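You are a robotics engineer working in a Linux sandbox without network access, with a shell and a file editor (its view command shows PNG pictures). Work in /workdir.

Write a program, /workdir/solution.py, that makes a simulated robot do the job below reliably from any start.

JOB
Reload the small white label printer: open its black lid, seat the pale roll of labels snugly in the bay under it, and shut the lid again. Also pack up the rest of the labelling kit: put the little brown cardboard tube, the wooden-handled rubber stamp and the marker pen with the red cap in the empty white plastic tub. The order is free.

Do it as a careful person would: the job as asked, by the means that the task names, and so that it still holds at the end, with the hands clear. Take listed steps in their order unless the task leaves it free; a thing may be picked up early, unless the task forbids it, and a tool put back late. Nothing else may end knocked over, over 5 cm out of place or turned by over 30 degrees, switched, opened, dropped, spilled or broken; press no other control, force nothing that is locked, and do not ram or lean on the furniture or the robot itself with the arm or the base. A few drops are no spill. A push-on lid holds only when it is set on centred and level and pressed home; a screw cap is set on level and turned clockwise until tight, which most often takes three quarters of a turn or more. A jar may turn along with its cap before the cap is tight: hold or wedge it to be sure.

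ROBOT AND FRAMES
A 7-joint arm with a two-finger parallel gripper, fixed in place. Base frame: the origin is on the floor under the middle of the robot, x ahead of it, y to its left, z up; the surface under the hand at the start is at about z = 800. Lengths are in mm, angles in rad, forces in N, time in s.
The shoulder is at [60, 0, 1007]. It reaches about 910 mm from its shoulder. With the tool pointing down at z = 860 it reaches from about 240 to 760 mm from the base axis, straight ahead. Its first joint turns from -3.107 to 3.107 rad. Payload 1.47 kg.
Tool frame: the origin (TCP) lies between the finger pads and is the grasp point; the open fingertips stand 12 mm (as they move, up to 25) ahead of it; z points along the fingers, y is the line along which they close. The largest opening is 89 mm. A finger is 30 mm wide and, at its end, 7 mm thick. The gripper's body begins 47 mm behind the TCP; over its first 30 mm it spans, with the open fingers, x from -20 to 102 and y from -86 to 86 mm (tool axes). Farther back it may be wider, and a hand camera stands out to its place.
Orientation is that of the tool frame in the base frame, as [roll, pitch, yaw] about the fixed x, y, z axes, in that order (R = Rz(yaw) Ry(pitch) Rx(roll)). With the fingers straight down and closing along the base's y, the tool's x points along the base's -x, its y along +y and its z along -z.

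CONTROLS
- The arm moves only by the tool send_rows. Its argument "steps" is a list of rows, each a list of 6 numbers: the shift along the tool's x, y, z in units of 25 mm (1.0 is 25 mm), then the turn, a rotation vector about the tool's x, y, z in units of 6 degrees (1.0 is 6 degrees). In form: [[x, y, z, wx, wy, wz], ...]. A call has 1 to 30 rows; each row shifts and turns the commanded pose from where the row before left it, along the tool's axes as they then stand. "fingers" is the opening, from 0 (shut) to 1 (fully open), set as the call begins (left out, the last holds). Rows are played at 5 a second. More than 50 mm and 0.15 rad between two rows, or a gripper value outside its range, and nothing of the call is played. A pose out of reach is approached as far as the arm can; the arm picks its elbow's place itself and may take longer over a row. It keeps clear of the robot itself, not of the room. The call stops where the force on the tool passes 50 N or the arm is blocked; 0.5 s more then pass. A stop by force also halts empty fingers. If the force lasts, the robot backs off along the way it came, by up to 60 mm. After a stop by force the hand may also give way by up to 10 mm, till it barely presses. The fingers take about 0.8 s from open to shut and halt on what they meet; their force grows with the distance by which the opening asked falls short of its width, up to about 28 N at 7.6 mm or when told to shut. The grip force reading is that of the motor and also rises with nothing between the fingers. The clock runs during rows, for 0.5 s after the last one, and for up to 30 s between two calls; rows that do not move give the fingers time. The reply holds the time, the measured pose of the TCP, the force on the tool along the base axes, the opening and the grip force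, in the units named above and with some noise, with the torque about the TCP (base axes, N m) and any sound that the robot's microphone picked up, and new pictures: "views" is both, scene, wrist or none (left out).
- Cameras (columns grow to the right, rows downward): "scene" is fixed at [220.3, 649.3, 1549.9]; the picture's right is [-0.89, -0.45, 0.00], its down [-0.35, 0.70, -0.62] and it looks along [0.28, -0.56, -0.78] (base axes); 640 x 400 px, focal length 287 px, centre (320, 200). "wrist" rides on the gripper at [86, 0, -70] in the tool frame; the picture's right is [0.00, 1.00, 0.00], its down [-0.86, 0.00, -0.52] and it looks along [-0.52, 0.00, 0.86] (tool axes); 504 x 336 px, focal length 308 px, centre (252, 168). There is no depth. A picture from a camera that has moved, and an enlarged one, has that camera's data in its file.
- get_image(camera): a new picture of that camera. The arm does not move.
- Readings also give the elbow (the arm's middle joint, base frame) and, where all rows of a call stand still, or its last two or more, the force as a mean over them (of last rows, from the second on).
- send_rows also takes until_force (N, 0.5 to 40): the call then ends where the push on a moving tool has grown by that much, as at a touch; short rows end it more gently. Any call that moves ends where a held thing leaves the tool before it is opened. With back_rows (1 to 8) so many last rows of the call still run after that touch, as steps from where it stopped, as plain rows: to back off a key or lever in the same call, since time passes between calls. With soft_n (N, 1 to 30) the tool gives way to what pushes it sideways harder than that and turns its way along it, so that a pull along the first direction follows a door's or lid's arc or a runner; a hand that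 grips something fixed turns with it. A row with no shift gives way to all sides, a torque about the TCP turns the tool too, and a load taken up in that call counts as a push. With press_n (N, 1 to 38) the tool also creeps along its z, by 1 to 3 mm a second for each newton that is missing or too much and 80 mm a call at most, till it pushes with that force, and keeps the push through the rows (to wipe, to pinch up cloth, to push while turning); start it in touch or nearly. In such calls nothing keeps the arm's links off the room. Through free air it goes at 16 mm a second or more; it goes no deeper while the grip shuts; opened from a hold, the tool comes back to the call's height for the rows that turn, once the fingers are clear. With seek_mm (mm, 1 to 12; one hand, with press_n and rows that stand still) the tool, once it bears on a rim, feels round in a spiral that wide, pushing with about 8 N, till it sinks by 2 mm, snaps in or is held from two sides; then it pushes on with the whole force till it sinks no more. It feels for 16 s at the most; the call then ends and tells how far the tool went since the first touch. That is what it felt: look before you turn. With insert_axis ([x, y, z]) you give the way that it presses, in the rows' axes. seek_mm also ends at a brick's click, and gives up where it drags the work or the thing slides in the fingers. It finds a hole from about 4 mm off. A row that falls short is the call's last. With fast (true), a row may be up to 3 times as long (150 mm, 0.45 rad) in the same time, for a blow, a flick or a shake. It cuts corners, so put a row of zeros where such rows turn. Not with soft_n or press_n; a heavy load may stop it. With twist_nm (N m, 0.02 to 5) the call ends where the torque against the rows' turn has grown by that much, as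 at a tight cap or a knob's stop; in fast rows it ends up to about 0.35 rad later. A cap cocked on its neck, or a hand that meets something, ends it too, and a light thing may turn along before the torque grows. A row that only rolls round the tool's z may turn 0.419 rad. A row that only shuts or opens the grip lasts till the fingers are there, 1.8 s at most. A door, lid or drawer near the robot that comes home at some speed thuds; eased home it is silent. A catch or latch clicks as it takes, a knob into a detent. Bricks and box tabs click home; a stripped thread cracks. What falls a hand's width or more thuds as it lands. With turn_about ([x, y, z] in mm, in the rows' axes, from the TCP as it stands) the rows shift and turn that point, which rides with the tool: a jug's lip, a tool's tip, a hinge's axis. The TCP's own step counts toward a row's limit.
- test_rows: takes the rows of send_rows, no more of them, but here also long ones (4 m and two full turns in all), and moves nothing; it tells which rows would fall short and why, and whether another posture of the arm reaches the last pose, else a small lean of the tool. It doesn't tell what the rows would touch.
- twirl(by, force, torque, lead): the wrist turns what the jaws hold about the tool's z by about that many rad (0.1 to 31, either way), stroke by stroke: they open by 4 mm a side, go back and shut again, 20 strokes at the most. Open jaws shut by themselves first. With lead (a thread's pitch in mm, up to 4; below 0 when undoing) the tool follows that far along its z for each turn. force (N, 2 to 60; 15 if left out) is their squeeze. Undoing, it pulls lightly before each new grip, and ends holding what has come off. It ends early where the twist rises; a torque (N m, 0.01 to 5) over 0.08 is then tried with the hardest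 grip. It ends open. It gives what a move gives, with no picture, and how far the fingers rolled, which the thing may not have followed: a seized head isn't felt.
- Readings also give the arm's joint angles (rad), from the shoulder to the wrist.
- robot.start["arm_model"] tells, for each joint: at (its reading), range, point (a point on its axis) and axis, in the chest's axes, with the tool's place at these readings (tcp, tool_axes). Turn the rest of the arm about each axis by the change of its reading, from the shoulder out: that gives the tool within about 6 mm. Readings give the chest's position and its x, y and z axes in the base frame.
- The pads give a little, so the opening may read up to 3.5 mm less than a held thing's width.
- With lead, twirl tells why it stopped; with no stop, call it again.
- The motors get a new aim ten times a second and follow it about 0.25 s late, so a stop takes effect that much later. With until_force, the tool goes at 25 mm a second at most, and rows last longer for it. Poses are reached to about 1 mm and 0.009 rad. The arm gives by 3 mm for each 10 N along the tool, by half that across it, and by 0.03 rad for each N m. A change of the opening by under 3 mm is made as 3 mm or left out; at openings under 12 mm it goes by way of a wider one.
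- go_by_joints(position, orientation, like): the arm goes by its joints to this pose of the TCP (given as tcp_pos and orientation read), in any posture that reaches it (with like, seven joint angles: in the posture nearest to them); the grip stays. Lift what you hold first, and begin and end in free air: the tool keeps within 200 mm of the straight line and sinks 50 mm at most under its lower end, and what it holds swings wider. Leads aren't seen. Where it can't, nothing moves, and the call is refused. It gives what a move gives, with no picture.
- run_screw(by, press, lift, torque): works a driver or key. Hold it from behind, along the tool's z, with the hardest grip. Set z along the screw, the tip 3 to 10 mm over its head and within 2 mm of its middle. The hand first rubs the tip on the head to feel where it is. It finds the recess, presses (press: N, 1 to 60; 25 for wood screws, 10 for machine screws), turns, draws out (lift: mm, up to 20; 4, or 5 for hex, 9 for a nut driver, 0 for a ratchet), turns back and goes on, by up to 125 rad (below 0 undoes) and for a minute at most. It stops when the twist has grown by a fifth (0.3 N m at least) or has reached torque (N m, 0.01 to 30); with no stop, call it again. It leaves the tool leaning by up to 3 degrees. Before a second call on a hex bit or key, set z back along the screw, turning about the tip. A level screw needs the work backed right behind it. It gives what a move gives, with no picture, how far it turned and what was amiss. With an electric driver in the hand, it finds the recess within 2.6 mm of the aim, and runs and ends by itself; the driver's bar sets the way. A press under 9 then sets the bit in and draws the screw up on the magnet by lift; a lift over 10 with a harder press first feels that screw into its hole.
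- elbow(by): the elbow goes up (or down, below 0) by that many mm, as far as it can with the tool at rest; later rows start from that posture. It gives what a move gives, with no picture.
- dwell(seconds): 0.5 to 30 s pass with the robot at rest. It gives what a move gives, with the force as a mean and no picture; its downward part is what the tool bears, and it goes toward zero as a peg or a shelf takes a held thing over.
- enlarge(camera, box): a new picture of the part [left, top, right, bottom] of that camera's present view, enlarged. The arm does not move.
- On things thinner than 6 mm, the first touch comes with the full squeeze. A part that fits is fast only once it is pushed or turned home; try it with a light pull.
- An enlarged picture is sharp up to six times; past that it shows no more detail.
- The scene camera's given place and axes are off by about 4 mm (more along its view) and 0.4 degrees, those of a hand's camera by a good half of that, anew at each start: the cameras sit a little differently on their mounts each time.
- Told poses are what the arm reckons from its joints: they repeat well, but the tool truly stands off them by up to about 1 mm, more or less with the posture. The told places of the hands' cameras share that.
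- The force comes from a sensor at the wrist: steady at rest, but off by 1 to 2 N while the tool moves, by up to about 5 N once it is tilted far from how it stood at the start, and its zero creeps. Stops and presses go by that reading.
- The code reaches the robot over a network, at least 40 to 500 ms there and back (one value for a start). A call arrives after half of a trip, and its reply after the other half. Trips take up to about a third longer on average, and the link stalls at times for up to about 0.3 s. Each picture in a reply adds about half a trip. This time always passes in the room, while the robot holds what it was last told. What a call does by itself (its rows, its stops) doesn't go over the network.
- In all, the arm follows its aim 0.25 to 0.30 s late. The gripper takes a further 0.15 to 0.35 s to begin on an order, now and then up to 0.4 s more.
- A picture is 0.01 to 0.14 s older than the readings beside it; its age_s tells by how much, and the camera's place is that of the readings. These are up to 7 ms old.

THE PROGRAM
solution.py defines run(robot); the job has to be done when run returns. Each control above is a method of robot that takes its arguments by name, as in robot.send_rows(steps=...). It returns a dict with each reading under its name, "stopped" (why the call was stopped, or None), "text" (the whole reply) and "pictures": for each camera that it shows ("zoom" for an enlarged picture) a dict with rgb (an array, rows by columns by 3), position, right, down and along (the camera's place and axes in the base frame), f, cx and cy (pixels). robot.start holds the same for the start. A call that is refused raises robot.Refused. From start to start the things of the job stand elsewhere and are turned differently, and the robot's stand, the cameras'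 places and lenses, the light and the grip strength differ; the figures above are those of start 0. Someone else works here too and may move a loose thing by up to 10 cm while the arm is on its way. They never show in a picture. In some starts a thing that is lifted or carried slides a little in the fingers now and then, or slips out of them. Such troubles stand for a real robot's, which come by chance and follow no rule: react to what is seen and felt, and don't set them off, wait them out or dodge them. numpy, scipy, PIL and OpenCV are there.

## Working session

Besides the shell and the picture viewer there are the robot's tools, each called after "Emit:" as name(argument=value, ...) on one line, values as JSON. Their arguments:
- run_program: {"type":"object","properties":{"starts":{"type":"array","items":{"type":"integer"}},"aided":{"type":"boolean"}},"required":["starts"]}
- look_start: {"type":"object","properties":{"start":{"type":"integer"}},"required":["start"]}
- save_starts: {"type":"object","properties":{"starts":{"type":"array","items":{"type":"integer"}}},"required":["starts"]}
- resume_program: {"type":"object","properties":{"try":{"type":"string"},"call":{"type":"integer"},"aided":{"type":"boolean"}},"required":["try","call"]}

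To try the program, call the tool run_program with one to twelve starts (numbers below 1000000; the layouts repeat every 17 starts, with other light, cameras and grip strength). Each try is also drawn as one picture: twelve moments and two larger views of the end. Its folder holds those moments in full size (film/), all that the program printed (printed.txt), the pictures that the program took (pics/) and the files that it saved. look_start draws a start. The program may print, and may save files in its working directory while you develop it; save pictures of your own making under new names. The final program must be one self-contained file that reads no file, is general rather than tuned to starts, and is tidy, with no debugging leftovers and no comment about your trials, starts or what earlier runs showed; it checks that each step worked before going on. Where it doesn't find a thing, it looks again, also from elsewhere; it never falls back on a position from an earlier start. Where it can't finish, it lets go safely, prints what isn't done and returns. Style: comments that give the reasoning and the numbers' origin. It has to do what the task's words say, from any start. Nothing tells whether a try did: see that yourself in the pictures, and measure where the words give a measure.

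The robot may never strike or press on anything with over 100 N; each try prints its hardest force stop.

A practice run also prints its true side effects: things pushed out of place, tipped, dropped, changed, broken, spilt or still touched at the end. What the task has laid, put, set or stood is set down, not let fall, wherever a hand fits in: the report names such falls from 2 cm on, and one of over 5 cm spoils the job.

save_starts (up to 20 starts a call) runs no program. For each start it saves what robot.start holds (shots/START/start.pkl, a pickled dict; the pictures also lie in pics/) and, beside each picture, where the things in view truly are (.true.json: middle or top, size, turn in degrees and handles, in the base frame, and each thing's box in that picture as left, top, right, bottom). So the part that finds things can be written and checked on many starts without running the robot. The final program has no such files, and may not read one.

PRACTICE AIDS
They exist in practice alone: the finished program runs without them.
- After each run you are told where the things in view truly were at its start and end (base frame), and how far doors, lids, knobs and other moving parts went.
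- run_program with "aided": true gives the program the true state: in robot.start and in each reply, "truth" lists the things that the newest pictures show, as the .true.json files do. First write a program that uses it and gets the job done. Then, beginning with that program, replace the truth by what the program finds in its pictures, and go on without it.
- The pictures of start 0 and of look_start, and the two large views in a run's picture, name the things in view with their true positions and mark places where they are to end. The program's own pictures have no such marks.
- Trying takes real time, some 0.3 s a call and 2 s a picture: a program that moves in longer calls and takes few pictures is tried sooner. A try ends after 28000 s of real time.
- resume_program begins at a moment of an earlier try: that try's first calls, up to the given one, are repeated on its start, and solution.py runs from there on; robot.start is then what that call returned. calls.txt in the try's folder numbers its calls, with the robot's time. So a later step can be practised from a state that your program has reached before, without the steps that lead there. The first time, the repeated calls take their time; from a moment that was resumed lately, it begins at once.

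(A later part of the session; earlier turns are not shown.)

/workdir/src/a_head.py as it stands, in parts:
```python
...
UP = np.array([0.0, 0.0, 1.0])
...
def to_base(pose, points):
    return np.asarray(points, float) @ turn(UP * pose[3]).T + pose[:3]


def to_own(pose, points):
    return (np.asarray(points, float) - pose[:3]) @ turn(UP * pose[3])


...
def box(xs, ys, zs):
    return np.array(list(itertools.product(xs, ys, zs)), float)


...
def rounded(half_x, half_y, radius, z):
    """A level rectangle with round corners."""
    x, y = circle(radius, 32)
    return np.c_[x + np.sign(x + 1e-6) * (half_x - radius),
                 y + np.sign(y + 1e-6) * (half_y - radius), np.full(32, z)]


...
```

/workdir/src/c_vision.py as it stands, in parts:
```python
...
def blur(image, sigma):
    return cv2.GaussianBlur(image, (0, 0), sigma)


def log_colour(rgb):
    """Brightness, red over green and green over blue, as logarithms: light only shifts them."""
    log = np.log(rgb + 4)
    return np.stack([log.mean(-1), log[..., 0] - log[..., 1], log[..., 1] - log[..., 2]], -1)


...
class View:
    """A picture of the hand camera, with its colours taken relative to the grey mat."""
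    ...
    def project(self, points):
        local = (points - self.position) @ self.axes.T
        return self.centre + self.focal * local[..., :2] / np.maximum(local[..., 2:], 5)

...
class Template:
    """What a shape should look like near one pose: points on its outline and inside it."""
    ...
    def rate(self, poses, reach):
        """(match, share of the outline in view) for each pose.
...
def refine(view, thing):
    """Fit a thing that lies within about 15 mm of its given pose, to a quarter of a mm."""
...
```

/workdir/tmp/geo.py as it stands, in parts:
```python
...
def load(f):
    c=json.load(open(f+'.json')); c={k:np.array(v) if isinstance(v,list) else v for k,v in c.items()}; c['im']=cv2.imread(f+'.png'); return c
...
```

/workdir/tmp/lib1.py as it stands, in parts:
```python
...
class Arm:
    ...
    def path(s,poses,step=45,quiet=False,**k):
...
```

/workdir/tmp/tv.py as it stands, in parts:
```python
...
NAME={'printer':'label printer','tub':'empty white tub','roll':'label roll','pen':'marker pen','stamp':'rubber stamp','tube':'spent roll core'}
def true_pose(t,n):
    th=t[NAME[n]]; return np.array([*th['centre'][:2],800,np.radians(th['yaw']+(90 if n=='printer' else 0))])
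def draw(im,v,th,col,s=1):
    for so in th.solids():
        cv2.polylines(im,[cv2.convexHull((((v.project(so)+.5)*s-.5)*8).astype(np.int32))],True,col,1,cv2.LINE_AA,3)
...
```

```bash
cd /workdir && cat src/c_vision.py && cat tmp/tv.py && cat tmp/lib1.py
```

```text
# ------------------------------------------------------------------------------------ vision

def ramp(value, low, high):
    """0 at `low`, 1 at `high`, straight in between."""
    return np.clip((value - low) / (high - low), 0, 1)


def blur(image, sigma):
    return cv2.GaussianBlur(image, (0, 0), sigma)


def log_colour(rgb):
    """Brightness, red over green and green over blue, as logarithms: light only shifts them."""
    log = np.log(rgb + 4)
    return np.stack([log.mean(-1), log[..., 0] - log[..., 1], log[..., 1] - log[..., 2]], -1)


def mat_colour(colours, guess):
    """The commonest colour near `guess`. Exposure changes with the view, tint hardly does."""
    colours = colours[::4, ::4].reshape(-1, 3)
    for spread in ([0.3, 0.04, 0.04], [0.15, 0.03, 0.03], [0.1, 0.03, 0.03]):
        weights = np.exp(-0.5 * (((colours - guess) / spread) ** 2).sum(1)) + 1e-12
        guess = weights @ colours / weights.sum()
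    return guess


class View:
    """A picture of the hand camera, with its colours taken relative to the grey mat."""

    def __init__(self, reply, mat=None, offset=(0.0, 0.0), held=()):
        picture = reply["pictures"]["wrist"]
        self.axes = np.array([picture[k] for k in ("right", "down", "along")], float)
        self.position = np.array(picture["position"], float) + np.dot(offset, self.axes[:2])
        self.focal = picture["f"]
        self.centre = np.array([picture["cx"], picture["cy"]]) - 0.5    # as array indices
        rgb = blur(picture["rgb"].astype(np.float32), 0.6)
        self.size = rgb.shape[:2]
        colours = log_colour(rgb)
        if mat is None:                 # the mat fills most of the middle of a first view
            rows, columns = self.size
            middle = colours[rows // 8:rows * 5 // 8, columns // 3:columns * 5 // 6]
            mat = np.median(middle.reshape(-1, 3), axis=0)
        self.mat = mat_colour(colours, mat)
        self.light, warm, yellow = np.moveaxis((colours - self.mat).astype(np.float32), -1, 0)
        # Typical (light, warm, yellow): white things (0.7, 0, 0.1), the tub (0.55, -0.07, 0),
        # wood and card (0.3, 0.18, 0.35), the cap (0, 0.9, 0.1), the tray (-0.35, -0.35, 0.2).
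        pale = (ramp(self.light, 0.12, 0.35) * ramp(np.abs(warm), 0.2, 0.13)
                * ramp(yellow, 0.33, 0.25) * ramp(warm + yellow, -0.22, -0.14))
        self.match = {
            "pale": pale, "dark": 1 - pale,
            "wood": ramp(yellow, 0.14, 0.25) * ramp(warm, 0.03, 0.1) * ramp(warm, 0.6, 0.45),
            "red": ramp(warm - yellow, 0.1, 0.3) * ramp(warm, 0.2, 0.35),
            "green": ramp(warm, -0.08, -0.2)}
        # Edges are placed on plain differences, which blur alike on both of their sides. Each
        # is scaled so that a clear edge of that colour gives a step of about 2.
        scale = np.exp(self.mat[0] + np.array([[2, 1], [-1, 1], [-1, -2]]) @ self.mat[1:] / 3)
        red, green, blue = np.moveaxis(rgb / scale.astype(np.float32), -1, 0)
        self.edge = {"pale": (red + green + blue) * 1.3, "wood": (red - blue) * 5,
                     "red": (red - green) * 4, "green": (green - red) * 12}
        self.blurred = {}
        tcp = np.array(reply["tcp_pos"], float)
        axes = Rotation.from_euler("xyz", reply["orientation"]).as_matrix()
        own = [solid @ axes.T + tcp for solid in finger_boxes(reply["width"]) + list(held)]
        self.visible = 1 - self.cover(own, 5).astype(np.float32)

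    def project(self, points):
        local = (points - self.position) @ self.axes.T
        return self.centre + self.focal * local[..., :2] / np.maximum(local[..., 2:], 5)

    def on_level(self, pixel, height):
        """Where the ray through a pixel meets the level plane at this height."""
        ray = np.append((np.asarray(pixel) - self.centre) / self.focal, 1) @ self.axes
        return self.position + ray * (height - self.position[2]) / min(ray[2], -1e-3)

    def pixel_size(self, points):
        return np.maximum((points - self.position) @ self.axes[2], 5) / self.focal

    def cover(self, solids, margin=0):
        """The pixels that these convex solids cover."""
        mask = np.zeros(self.size, np.uint8)
        for solid in solids:
            corners = np.clip(self.project(solid), -5000, 5000).round().astype(np.int32)
            cv2.fillConvexPoly(mask, cv2.convexHull(corners), 1)
        return cv2.dilate(mask, np.ones((2 * margin + 1,) * 2, np.uint8))

    @staticmethod
    def sample(image, pixels, outside=0.0):
        pixels = np.ascontiguousarray(pixels, np.float32)
        return cv2.remap(image, pixels, None, cv2.INTER_LINEAR, borderValue=outside)

    def edge_map(self, colour, reach):
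        """The edge image of a colour, smoothed to suit samples `reach` pixels off the edge."""
        step = max(round(np.log2(reach) * 2), 0)
        if (colour, step) not in self.blurred:
            self.blurred[colour, step] = blur(self.edge[colour], 0.55 * 2 ** (step / 2))
        return self.blurred[colour, step]


class Template:
    """What a shape should look like near one pose: points on its outline and inside it."""

    def __init__(self, view, shape, pose):
        self.view = view
        hulls = []
        for _, points in shape.parts:
            pixels = view.project(to_base(pose, points)).astype(np.float32)
            order = cv2.convexHull(pixels, returnPoints=False)[:, 0]
            sides = np.roll(pixels[order], -1, 0) - pixels[order]
            lengths = np.linalg.norm(sides, axis=1) + 1e-6
            normals = sides[:, ::-1] * [1, -1] / lengths[:, None]
            hulls.append((points[order], lengths, normals, (normals * pixels[order]).sum(1)))
        colours = np.array([colour for colour, _ in shape.parts] + ["none"])

        def part_at(pixels):
            top = np.full(len(pixels), -1)
            for index, (_, _, normals, limits) in enumerate(hulls):
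                top[(pixels @ normals.T <= limits).all(1)] = index
            return top

        spacing = sum(hull[1].sum() for hull in hulls) / 140
        self.outline, self.inside = [], []
        for index, (corners, lengths, normals, _) in enumerate(hulls):
            ends = np.cumsum(lengths)
            along = np.arange(0.5 * min(spacing, ends[-1]), ends[-1], spacing)
            side = np.searchsorted(ends, along)
            share = ((ends[side] - along) / lengths[side])[:, None]
            points = corners[side] * share + np.roll(corners, -1, 0)[side] * (1 - share)
            pixels, normals = view.project(to_base(pose, points)), normals[side]
            within, beyond = part_at(pixels - normals), colours[part_at(pixels + 2 * normals)]
            colour = colours[index]
            keep = (within == index) & (beyond != colour)
            if colour == "dark":        # the lid is as dark as the mat: only its edge on white
                keep, normals = keep & (beyond == "pale"), -normals
            if keep.any():
                self.outline.append(("pale" if colour == "dark" else colour,
                                     points[keep], normals[keep]))
            if shape.filled is None or index in shape.filled:
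                middle = points.mean(0)
                inner = np.vstack([middle + (points[::3] - middle) * k for k in (0.25, 0.65)])
                inner = inner[part_at(view.project(to_base(pose, inner))) == index]
                if len(inner):
                    self.inside.append((colour, inner))

    def pixels(self, poses, points):
        cos, sin = np.cos(poses[:, 3:]), np.sin(poses[:, 3:])
        x, y, z = points.T
        turned = np.stack([cos * x - sin * y, sin * x + cos * y, z + 0 * cos], -1)
        return self.view.project(turned + poses[:, None, :3])

    def rate(self, poses, reach):
        """(match, share of the outline in view) for each pose.

        The match is the colour step across the outline, `reach` pixels to either side, times
        the share of the inside that has the right colour.
        """
        view = self.view
        steps, shown, fills, fill_shown = [], [], [], []
        for colour, points, normals in self.outline:
            pixels, image = self.pixels(poses, points), view.edge_map(colour, reach)
            inner, outer = pixels - reach * normals, pixels + reach * normals
            steps.append(np.tanh(view.sample(image, inner) - view.sample(image, outer)))
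            shown.append(view.sample(view.visible, inner) * view.sample(view.visible, outer))
        for colour, points in self.inside:
            pixels = self.pixels(poses, points)
            fills.append(view.sample(view.match[colour], pixels))
            fill_shown.append(view.sample(view.visible, pixels))
        if not steps or not fills:
            return np.zeros(len(poses)), np.zeros(len(poses))
        steps, shown, fills, fill_shown = map(np.hstack, (steps, shown, fills, fill_shown))
        step = np.maximum((steps * shown).sum(1), 0) / (shown.sum(1) + 3)
        fill = (fills * fill_shown).sum(1) / (fill_shown.sum(1) + 0.5)
        return step * fill, shown.mean(1)


def best_nearby(view, shape, pose, step, turns):
    """The best pose on a grid two steps to each side, and `turns` steps round."""
    radius = max(np.linalg.norm(points[:, :2], axis=1).max() for _, points in shape.parts)
    shifts = np.arange(-2, 3) * step
    grid = itertools.product(shifts, shifts, [0], np.arange(-turns, turns + 1) * step / radius)
    poses = pose + np.array(list(grid))
    reach = max(step / view.pixel_size(pose[:3]), 1.5)
    score, seen = Template(view, shape, pose).rate(poses, reach)
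    best = np.argmax(score * ramp(seen, 0.2, 0.5))      # do not slide out of the picture
    return Thing(shape, poses[best], score[best], seen[best])


def refine(view, thing):
    """Fit a thing that lies within about 15 mm of its given pose, to a quarter of a mm."""
    step = thing.shape.grain
    while step > 0.15:
        thing = best_nearby(view, thing.shape, thing.pose, step, 2)
        step *= 0.55
    return thing


def search(view, shape, allowed, ground=TABLE):
    """Fit the shape to the blobs of its colour at which allowed(point) holds; best first."""
    colour, points = shape.parts[shape.key]
    half = np.ptp(points, axis=0)[:2].min() / 2
    key = points.mean(0) * [1, 1, 0] + UP * (points[:, 2].max() - min(half, 12))
    radius = half / view.pixel_size(view.on_level(view.centre, ground + key[2]))
    shrink = max(radius / 4, 1)         # blobs show as well in a smaller picture
    image = cv2.resize(view.match[colour] * view.visible, None, fx=1 / shrink, fy=1 / shrink,
                       interpolation=cv2.INTER_AREA)
    blobs = blur(image, 0.7 * radius / shrink) - blur(image, 1.8 * radius / shrink)
    rough = []
    for _ in range(30):
        row, column = np.unravel_index(blobs.argmax(), blobs.shape)
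        if blobs[row, column] < 0.1 or len(rough) == 8:
            break
        cv2.circle(blobs, (int(column), int(row)), int(1.5 * radius / shrink) + 1, 0, -1)
        spot = view.on_level((np.array([column, row]) + 0.5) * shrink - 0.5, ground + key[2])
        if allowed(spot):
            starts = [np.append(spot - turn(UP * yaw) @ key, yaw)
                      for yaw in np.arange(0, shape.period - 0.01, np.pi / 12)]
            rough.append(max((best_nearby(view, shape, pose, shape.grain, 1) for pose in starts),
                             key=trust))
    return sorted((refine(view, thing) for thing in rough if thing.score > 0.15),
                  key=trust, reverse=True)


def trust(thing):
    """A match counts for less where much of the thing was hidden."""
    return thing.score * (0.4 + 0.6 * ramp(thing.seen, 0.3, 0.9))


import sys,pickle,glob,time,json
sys.path.insert(0,'/workdir/tmp')
exec(''.join(open('/workdir/src/'+f).read() for f in ('a_head.py','b_models.py','c_vision.py')))
NAME={'printer':'label printer','tub':'empty white tub','roll':'label roll','pen':'marker pen','stamp':'rubber stamp','tube':'spent roll core'}
def true_pose(t,n):
    th=t[NAME[n]]; return np.array([*th['centre'][:2],800,np.radians(th['yaw']+(90 if n=='printer' else 0))])
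def draw(im,v,th,col,s=1):
    for so in th.solids():
        cv2.polylines(im,[cv2.convexHull((((v.project(so)+.5)*s-.5)*8).astype(np.int32))],True,col,1,cv2.LINE_AA,3)
if __name__=='__main__':
    res={n:[] for n in NAME}; fp={n:[] for n in NAME}
    for f in sorted(glob.glob('/workdir/runs/010_*/survey.pkl')):
        out,t=pickle.load(open(f,'rb')); t0=time.time()
        mat=View(out[1]).mat; vs=[View(r,mat) for r in out]
        line=f[-14:-11]
        for n in NAME:
            tp=true_pose(t,n); good=[];bad=[]
            for k,v in enumerate(vs):
                for sh in SHAPES[n]:
                  for th in search(v,sh,lambda p:150<p[0]<950 and -350<p[1]<750):
                    d=th.pose-tp; d[3]=np.degrees(wrap(d[3],sh.period))
                    (good if np.hypot(*d[:2])<12 and abs(d[3])<12 and sh is SHAPES[n][0] else bad).append((trust(th),k,d,SHAPES[n].index(sh) if len(SHAPES[n])>1 and False else [i for i,x in enumerate(SHAPES[n]) if x is sh][0],th))
            g=max(good,key=lambda x:x[0]) if good else None; b=max(bad,key=lambda x:x[0]) if bad else None
            line+=f' | {n} '+(f'{g[0]:.2f} {g[2][0]:.1f},{g[2][1]:.1f},{g[2][3]:.1f}' if g else 'NONE')+(f' x{b[0]:.2f}/{b[3]}@{np.hypot(*b[2][:2]):.0f}' if b else '')
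        print(line,f'{time.time()-t0:.0f}s')
import numpy as np, cv2, json, pickle
from scipy.spatial.transform import Rotation as Rot
Z=np.array([0,0,1.])
def tip(w): return 12+np.sqrt(55**2-(w/2-9)**2)-42.04
def hd(a): return np.array([np.cos(a),np.sin(a),0.])
def wrap(a): return (a+np.pi)%(2*np.pi)-np.pi
def axes(psi,lean=(0,0,0)):
    return Rot.from_rotvec(np.cross(-Z,np.array(lean,float))).as_matrix()@Rot.from_euler('z',psi).as_matrix()@np.diag([1.,-1,-1])
def split(R):
    z=R[:,2]; h=np.array([z[0],z[1],0]); s=np.linalg.norm(h)
    lean=h/s*np.arctan2(s,-z[2]) if s>1e-9 else h
    x=Rot.from_rotvec(-np.cross(-Z,lean)).apply(R[:,0])
    return np.arctan2(x[1],x[0]),lean
class Arm:
    def __init__(s, robot):
        s.r=robot; s.truth={}
        st=robot.start; p=st['tcp_pos']
        s.psi=np.arctan2(p[1],p[0]-60)-st['joint angles'][6]
        s.note(st)
    def note(s,r):
        s.last=r
        for t in r.get('truth',[]): s.truth[t['name']]=t
        s.p=np.array(r['tcp_pos'],float); s.R=Rot.from_euler('xyz',r['orientation']).as_matrix()
        psi,s.lean=split(s.R); s.psi+=wrap(psi-s.psi)
        return r
    def path(s,poses,step=45,quiet=False,**k):
        rows=[];p0,a0,l0=s.p,s.psi,s.lean;Rc=s.R;pc=s.p
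        for p,a,l in poses:
            p=np.array(p,float);l=np.array(l,float)
            n=max(1,int(np.ceil(max(np.linalg.norm(p-p0)/step,np.hypot(a-a0,np.linalg.norm(l-l0))/0.135))))
            for i in range(1,n+1):
                t=i/n; pn=p0+(p-p0)*t; Rn=axes(a0+(a-a0)*t,l0+(l-l0)*t)
                rows.append(([float(x) for x in np.r_[Rc.T@(pn-pc)/25,np.degrees(Rot.from_matrix(Rc.T@Rn).as_rotvec())/6]],a0+(a-a0)*t))
                pc,Rc=pn,Rn
            p0,a0,l0=p,a,l
        for i in range(0,len(rows),20):
            kk=dict(k)
            if i+20<len(rows): kk.pop('views',None)
            r=s.note(s.r.send_rows(steps=[x[0] for x in rows[i:i+20]],**kk))
            if r['stopped']: break
        if not quiet: print('go',np.round(p0,1),'err',np.round(s.p-p0,1),round(s.psi-a0,3),'F',r['contact_force'],'w',r['width'],r['finger_force'],'t',r['time_s'],r['stopped'],np.round(r['joint angles'],1))
        return r
    def go(s,p,psi=None,lean=(0,0,0),**k):
        return s.path([(p,s.psi if psi is None else psi,lean)],**k)
    def grip(s,mm,n=1,**k):
        r=s.note(s.r.send_rows(steps=[[0]*6]*n,fingers=float(np.clip(mm/89,0,1)),**k))
        print('grip',mm,r['width'],r['finger_force'],r['contact_force'],r['tcp_pos'])
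        return r
def frame(a):
    lid=a.truth['label roll lid']
    ax=np.array(lid['axis']); yaw=np.arctan2(-ax[0],ax[1]); pv=np.array(lid['pivot'])
    return pv,yaw,hd(yaw),hd(yaw+np.pi/2)
def open_lid(a):
    pv,yaw,e,n=frame(a)
    a.go(pv-e*70+Z*200,yaw,views='wrist')
    l0=np.radians(18)
    R=axes(yaw,e*l0)
    g=pv-e*70+Z*10-R[:,2]*tip(32)
    a.go(g-R[:,2]*50,yaw,e*l0,fingers=50/89,views='wrist')
    a.go(g,yaw,e*l0,until_force=8)
    a.grip(0,views='wrist')
    a.path([(pv+Rot.from_rotvec(n*d).apply(g-pv),yaw,e*(l0-d)) for d in np.radians(np.arange(3,55,3))],views='wrist')
    print(a.truth['label roll lid'])
    a.grip(55,n=4)
    a.go(a.p-a.R[:,2]*30,yaw,a.lean)
    a.go(pv-e*80+Z*130,yaw,fingers=0,views='wrist')
    pv,yaw,e,n=frame(a)
    a.go(pv-e*80+Z*80,yaw)
    a.go(pv-e*2+Z*80,yaw,step=5,views='wrist')
    print(a.truth['label roll lid'])
    a.go(pv-e*30+Z*80,yaw)
    a.go(pv-e*30+Z*140,yaw,views='wrist')
def zoom_on(robot,cam,P,size):
    d=P-cam['position']; z=d@cam['along']; u=cam['cx']+cam['f']*(d@cam['right'])/z; v=cam['cy']+cam['f']*(d@cam['down'])/z; h=size/2*cam['f']/z
    try: return robot.enlarge(camera='scene',box=[int(max(0,u-h*1.3)),int(max(0,v-h)),int(min(640,u+h*1.3)),int(min(400,v+h))])
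    except robot.Refused as ex: print(ex)
```

```bash
cd /workdir && cat > tmp/ov.py <<'E'
from tv import *
ims=[]
for s,n,k in [(17,'printer',1),(20,'printer',1),(22,'printer',2),(17,'tub',2),(20,'tub',2),(23,'tub',2)]:
    out,t=pickle.load(open(f'/workdir/runs/010_start{s}/survey.pkl','rb'))
    v=View(out[k],View(out[1]).mat); tp=true_pose(t,n); S=4
    im=cv2.resize(out[k]['pictures']['wrist']['rgb'][...,::-1],None,fx=S,fy=S,interpolation=cv2.INTER_CUBIC).copy()
    draw(im,v,Thing(SHAPES[n][0],tp),(0,0,255),S)
    c=(v.project(tp[:3]+UP*50)*S).astype(int); im=cv2.copyMakeBorder(im,400,400,400,400,0)
    ims.append(im[c[1]+100:c[1]+700,c[0]+100:c[0]+700])
    print(s,n,t[NAME[n]])
cv2.imwrite('/workdir/tmp/a.png',np.vstack([np.hstack(ims[:3]),np.hstack(ims[3:])]))
E
cd tmp && python ov.py
```

```text
17 printer {'name': 'label printer', 'centre': [386.0, -29.0, 836.0], 'size': [78.0, 184.0, 72.0], 'yaw': -94.0, 'tilt': 0, 'foot_top_z': [800.0, 872.0]}
20 printer {'name': 'label printer', 'centre': [422.0, -7.0, 836.0], 'size': [78.0, 184.0, 72.0], 'yaw': -96.0, 'tilt': 0, 'foot_top_z': [800.0, 872.0]}
22 printer {'name': 'label printer', 'centre': [469.0, 109.0, 836.0], 'size': [78.0, 184.0, 72.0], 'yaw': -84.0, 'tilt': 0, 'foot_top_z': [800.0, 872.0]}
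17 tub {'name': 'empty white tub', 'centre': [691.0, -128.0, 830.0], 'size': [177.0, 129.0, 60.0], 'yaw': 86.0, 'tilt': 0, 'foot_top_z': [800.0, 860.0]}
20 tub {'name': 'empty white tub', 'centre': [634.0, -68.0, 830.0], 'size': [177.0, 129.0, 60.0], 'yaw': -16.0, 'tilt': 0, 'foot_top_z': [800.0, 860.0]}
23 tub {'name': 'empty white tub', 'centre': [727.0, 78.0, 830.0], 'size': [177.0, 129.0, 60.0], 'yaw': 97.0, 'tilt': 0, 'foot_top_z': [800.0, 860.0]}
```

View /workdir/tmp/a.png

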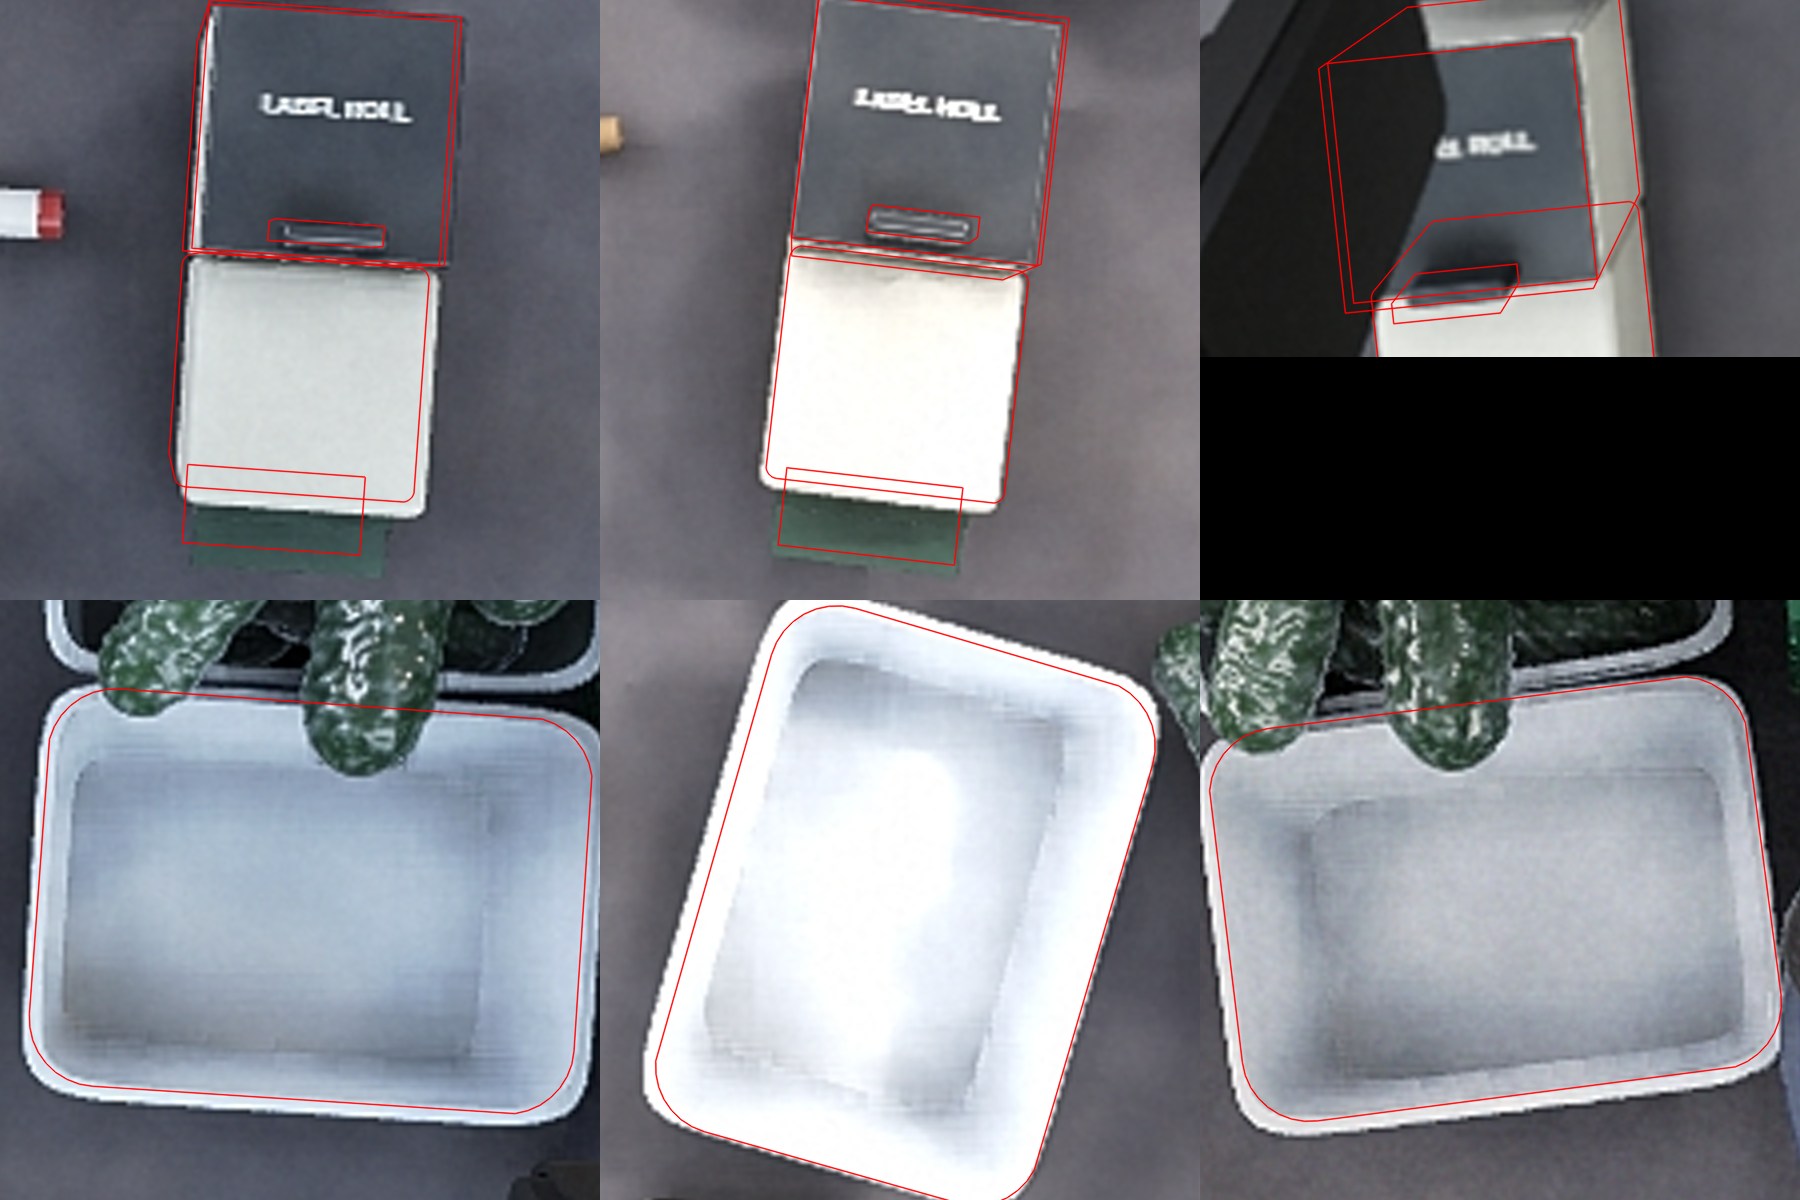

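```bash
cd /workdir && cat > tmp/fit.py <<'E'
from tv import *
import os
data=[]
for f in sorted(glob.glob('/workdir/runs/010_*/survey.pkl')):
    out,t=pickle.load(open(f,'rb')); mat=View(out[1]).mat
    for r in out: data.append((View(r,mat),t))
def pshape(p):
    body=np.vstack([rounded((14-p['bx'])/2,p['bw'],p['br'],z) for z in (p['bz0'],p['bz1'])])+[(14+p['bx'])/2,0,0]
    return Shape([("green", box((p['tx'], -62), (-p['tw'], p['tw']), (p['tz'], p['tz']+1))),
                  ("pale", box((p['x0'], p['x1']), (-p['w'], p['w']), (p['z0'], 72))),
                  ("pale", body),
                  ("dark", box((p['l0'], p['l1']), (-p['lw'], p['lw']), (73, 78))),
                  ("dark", box((19, 25), (-16, 16), (78, 96)))],2, 2 * np.pi, 8, filled=(0, 2, 3))
def tshape(p): return Shape([("pale", rounded(p['a'],p['b'],p['r'],p['z']))],0,np.pi,8)
def fit(n,mk,p):
    vs=[]
    for v,t in data:
        th=Thing(mk(p),true_pose(t,n))
        s,seen=Template(v,th.shape,th.pose).rate(th.pose[None],1.5)
        if seen[0]>0.7: vs.append([v,th.pose,th.pose])
    print(n,len(vs))
    for it in range(5):
        sh=mk(p)
        if it>0:
            for e in vs: e[1]=refine(e[0],Thing(sh,e[1])).pose
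            # take the mean offset out so that the model stays tied to the truth
            d=np.array([to_own(e[2],e[1][:3]) for e in vs]); m=np.median(d,0)
            print('offset',m.round(1),d.std(0).round(1),'yaw',np.degrees(np.std([e[1][3]-e[2][3] for e in vs])).round(2))
            for e in vs: e[1]=np.append(to_base(e[1],-m),e[1][3])
        def tot(p):
            sh=mk(p); return np.mean([Template(e[0],sh,e[1]).rate(e[1][None],2.5 if it<2 else 1.5)[0][0] for e in vs])
        best=tot(p)
        for st in (2,1,.5):
          for k in p:
            for sg in (1,-1):
                while True:
                    q=dict(p); q[k]+=sg*st
                    if q[k]==0: break
                    s=tot(q)
                    if s>best+2e-4: best,p=s,q
                    else: break
        print(round(best,3),p)
fit('tub',tshape,dict(a=92,b=68,r=22,z=60))
fit('printer',pshape,dict(bx=-66,bw=39,br=4,bz0=12,bz1=62,tx=-94,tw=33,tz=25,x0=15,x1=92,w=39,z0=8,l0=15,l1=92,lw=39))
E
cd tmp && time python fit.py
```

```text
tub 13
0.9 {'a': 93, 'b': 67, 'r': 19.5, 'z': 58}
offset [0.5 0.2 0. ] [2.  1.6 0. ] yaw 0.64
0.914 {'a': 93, 'b': 67, 'r': 17.5, 'z': 56}
offset [0.8 0.5 0. ] [2.  2.2 0. ] yaw 0.71
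0.9 {'a': 93, 'b': 68, 'r': 20.5, 'z': 55}
offset [0.8 0.5 0. ] [2.1 1.8 0. ] yaw 0.74
0.903 {'a': 93, 'b': 68, 'r': 21.5, 'z': 55}
offset [0.8 0.5 0. ] [2.2 1.8 0. ] yaw 0.77
0.903 {'a': 93.5, 'b': 68, 'r': 21.5, 'z': 54}
printer 14
0.869 {'bx': -68, 'bw': 39.0, 'br': 2, 'bz0': 13.5, 'bz1': 62, 'tx': -92, 'tw': 33, 'tz': 33, 'x0': 14.5, 'x1': 90, 'w': 36, 'z0': 8, 'l0': 8.5, 'l1': 88, 'lw': 41}
offset [-0.2  0.5  0. ] [1.2 1.7 0. ] yaw 0.45
0.89 {'bx': -69, 'bw': 39.0, 'br': 5, 'bz0': 11.5, 'bz1': 62, 'tx': -92, 'tw': 33, 'tz': 33, 'x0': 14.5, 'x1': 90, 'w': 36, 'z0': 7.5, 'l0': 8.0, 'l1': 88, 'lw': 41}
offset [0.4 0.2 0. ] [1.2 1.8 0. ] yaw 0.38
0.864 {'bx': -68, 'bw': 39.0, 'br': 5, 'bz0': 11.5, 'bz1': 61, 'tx': -92, 'tw': 33, 'tz': 33, 'x0': 14.0, 'x1': 90, 'w': 38.5, 'z0': 5.5, 'l0': 8.5, 'l1': 88, 'lw': 41}
offset [-0.   0.2  0. ] [1.2 1.9 0. ] yaw 0.57
0.881 {'bx': -68, 'bw': 39.0, 'br': 6, 'bz0': 11.5, 'bz1': 61, 'tx': -92, 'tw': 32.5, 'tz': 33.5, 'x0': 14.0, 'x1': 90, 'w': 38.5, 'z0': 5.5, 'l0': 8.5, 'l1': 88, 'lw': 41}
offset [-0.1  0.1  0. ] [1.3 2.  0. ] yaw 0.58
0.882 {'bx': -68, 'bw': 39.0, 'br': 6, 'bz0': 8.5, 'bz1': 61, 'tx': -92, 'tw': 32.5, 'tz': 33.5, 'x0': 14.0, 'x1': 90, 'w': 38.5, 'z0': 5.5, 'l0': 8.5, 'l1': 88, 'lw': 41}
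real	0m14.230s
user	0m13.584s
sys	0m0.571s
```

```bash
cd /workdir && python - <<'E'
import pickle,numpy as np,glob,json
for s in (0,1,2,3,20,21,40):
    st=pickle.load(open(f'shots/{s}/start.pkl','rb'))
    print(s,st['chest position'],st['tcp_pos'],[ (j.get('point')) for j in st['arm_model']['joints'][:2]] if 'joints' in st['arm_model'] else st['arm_model'].keys())
print(st.keys())
import sys; sys.path.insert(0,'tmp')
for s in range(17):
    T={}
    for k in (s,s+17,s+34):
      for f in glob.glob(f'shots/{k}/**/*.true.json',recursive=True):
        d=json.load(open(f)); d=d if isinstance(d,list) else d.get('things',d)
        if k==s or True:
          for t in d:
            if 'centre' in t: T.setdefault(t['name'],t)
    print(s,' '.join(f"{n[-6:]}:({T[n]['centre'][0]:.0f},{T[n]['centre'][1]:.0f},{T[n].get('yaw',0):.0f})" for n in ('label printer','empty white tub','label roll','marker pen','rubber stamp','spent roll core') if n in T))
E
cat > tmp/free.py <<'E'
from tv import *
ims=[]
for s,k in [(17,2),(19,3),(20,0),(21,2),(23,3),(25,1)]:
    out,t=pickle.load(open(f'/workdir/runs/010_start{s}/survey.pkl','rb'))
    v=View(out[k],View(out[1]).mat)
    rgb=out[k]['pictures']['wrist']['rgb']
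    c=log_colour(blur(rgb.astype(np.float32),1.2))-v.mat
    c=c.astype(np.float32)
    g=np.sqrt(sum((cv2.Sobel(c,-1,*d)/8*[1,2,2])**2 for d in ((1,0),(0,1))).sum(-1))
    smooth=(g<0.03).astype(np.uint8)
    smooth=cv2.morphologyEx(smooth,cv2.MORPH_OPEN,np.ones((5,5),np.uint8))
    n,lab,st,_=cv2.connectedComponentsWithStats(smooth)
    big=(st[:,4]>5000)[lab]&(smooth>0)
    matc=(np.abs(c[...,1])<0.08)&(np.abs(c[...,2])<0.09)&(c[...,0]>-0.6)&(c[...,0]<0.25)
    im=rgb[...,::-1].copy()
    o=np.zeros_like(im); o[...,2]=big*255; o[...,1]=matc*255
    ims.append(np.vstack([im,o]))
cv2.imwrite('/workdir/tmp/a.png',np.vstack([np.hstack(ims[:3]),np.hstack(ims[3:])]))
E
cd tmp && python free.py
```

```text
0 [0.1, 0.2, 1006.9] [424.9, 205.7, 1160.1] dict_keys(['at', 'range', 'point', 'axis', 'slides', 'tcp', 'tool_axes'])
1 [-0.2, -0.1, 1006.8] [383.3, -79.7, 1148.4] dict_keys(['at', 'range', 'point', 'axis', 'slides', 'tcp', 'tool_axes'])
2 [0.1, -0.1, 1007.1] [359.3, 234.3, 1177.7] dict_keys(['at', 'range', 'point', 'axis', 'slides', 'tcp', 'tool_axes'])
3 [0.1, 0.0, 1006.8] [373.9, -106.8, 1101.5] dict_keys(['at', 'range', 'point', 'axis', 'slides', 'tcp', 'tool_axes'])
20 [0.1, 0.0, 1007.0] [455.6, 81.5, 1174.0] dict_keys(['at', 'range', 'point', 'axis', 'slides', 'tcp', 'tool_axes'])
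21 [0.2, -0.1, 1006.9] [379.4, 318.5, 1103.7] dict_keys(['at', 'range', 'point', 'axis', 'slides', 'tcp', 'tool_axes'])
40 [0.1, 0.1, 1006.9] [402.6, -121.8, 1158.7] dict_keys(['at', 'range', 'point', 'axis', 'slides', 'tcp', 'tool_axes'])
dict_keys(['stopped', 'text', 'time_s', 'tcp_pos', 'orientation', 'contact_force', 'wrist_torque', 'width', 'finger_force', 'joint angles', 'elbow', 'chest position', 'chest axes', 'pictures', 'arm_model'])
0 rinter:(386,-29,-94) te tub:(691,-128,86) l roll:(321,138,-111) er pen:(422,123,88)  stamp:(528,367,121) l core:(541,-11,85)
1 rinter:(408,77,-89) te tub:(593,44,101) l roll:(427,195,135) er pen:(464,557,11)  stamp:(410,449,165) l core:(541,311,-110)
2 rinter:(426,-20,-97) te tub:(725,-133,83) l roll:(591,136,-57) er pen:(519,249,-1)  stamp:(496,180,-5) l core:(768,27,24)
3 rinter:(422,-7,-96) te tub:(634,-68,-16) l roll:(591,214,123) er pen:(580,337,17)  stamp:(389,329,-112) l core:(483,122,-85)
4 rinter:(476,95,-89) te tub:(787,21,91) l roll:(485,183,170) er pen:(434,347,22)  stamp:(400,191,-178) l core:(622,171,38)
5 rinter:(469,109,-84) te tub:(681,86,1) l roll:(480,288,101) er pen:(354,539,-66)  stamp:(437,476,-33) l core:(607,205,53)
6 rinter:(410,119,-83) te tub:(727,78,97) l roll:(330,291,-62) er pen:(488,364,16)  stamp:(271,420,163) l core:(519,289,-108)
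7 rinter:(477,72,-86) te tub:(700,83,-90) l roll:(521,269,-162) er pen:(408,364,164)  stamp:(516,541,-146) l core:(627,370,-127)
8 rinter:(399,97,-84) te tub:(635,128,-105) l roll:(392,434,-85) er pen:(413,364,171)  stamp:(280,195,-104) l core:(458,182,16)
9 rinter:(434,56,-90) te tub:(638,25,6) l roll:(362,240,-88) er pen:(504,194,85)  stamp:(472,447,72) l core:(505,-44,-98)
10 rinter:(452,76,-90) te tub:(762,-2,90) l roll:(359,310,25) er pen:(499,413,55)  stamp:(541,244,-137) l core:(522,-10,-18)
11 rinter:(457,81,-89) te tub:(673,63,-117) l roll:(497,173,-14) er pen:(496,546,89)  stamp:(367,479,120) l core:(527,285,102)
12 rinter:(446,7,-94) te tub:(652,-10,116) l roll:(441,108,132) er pen:(560,425,64)  stamp:(347,248,69) l core:(625,322,100)
13 rinter:(449,6,-88) te tub:(762,-63,92) l roll:(493,248,97) er pen:(401,152,-5)  stamp:(451,319,165) l core:(663,75,-57)
14 rinter:(418,66,-93) te tub:(645,-22,177) l roll:(461,190,-27) er pen:(334,257,-137)  stamp:(381,435,-37) l core:(362,339,17)
15 rinter:(416,44,-87) te tub:(659,29,115) l roll:(396,248,175) er pen:(487,434,167)  stamp:(334,454,69) l core:(489,126,-17)
16 rinter:(486,-3,-96) te tub:(710,-57,-70) l roll:(487,215,101) er pen:(466,417,-33)  stamp:(451,87,140) l core:(588,248,81)
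```

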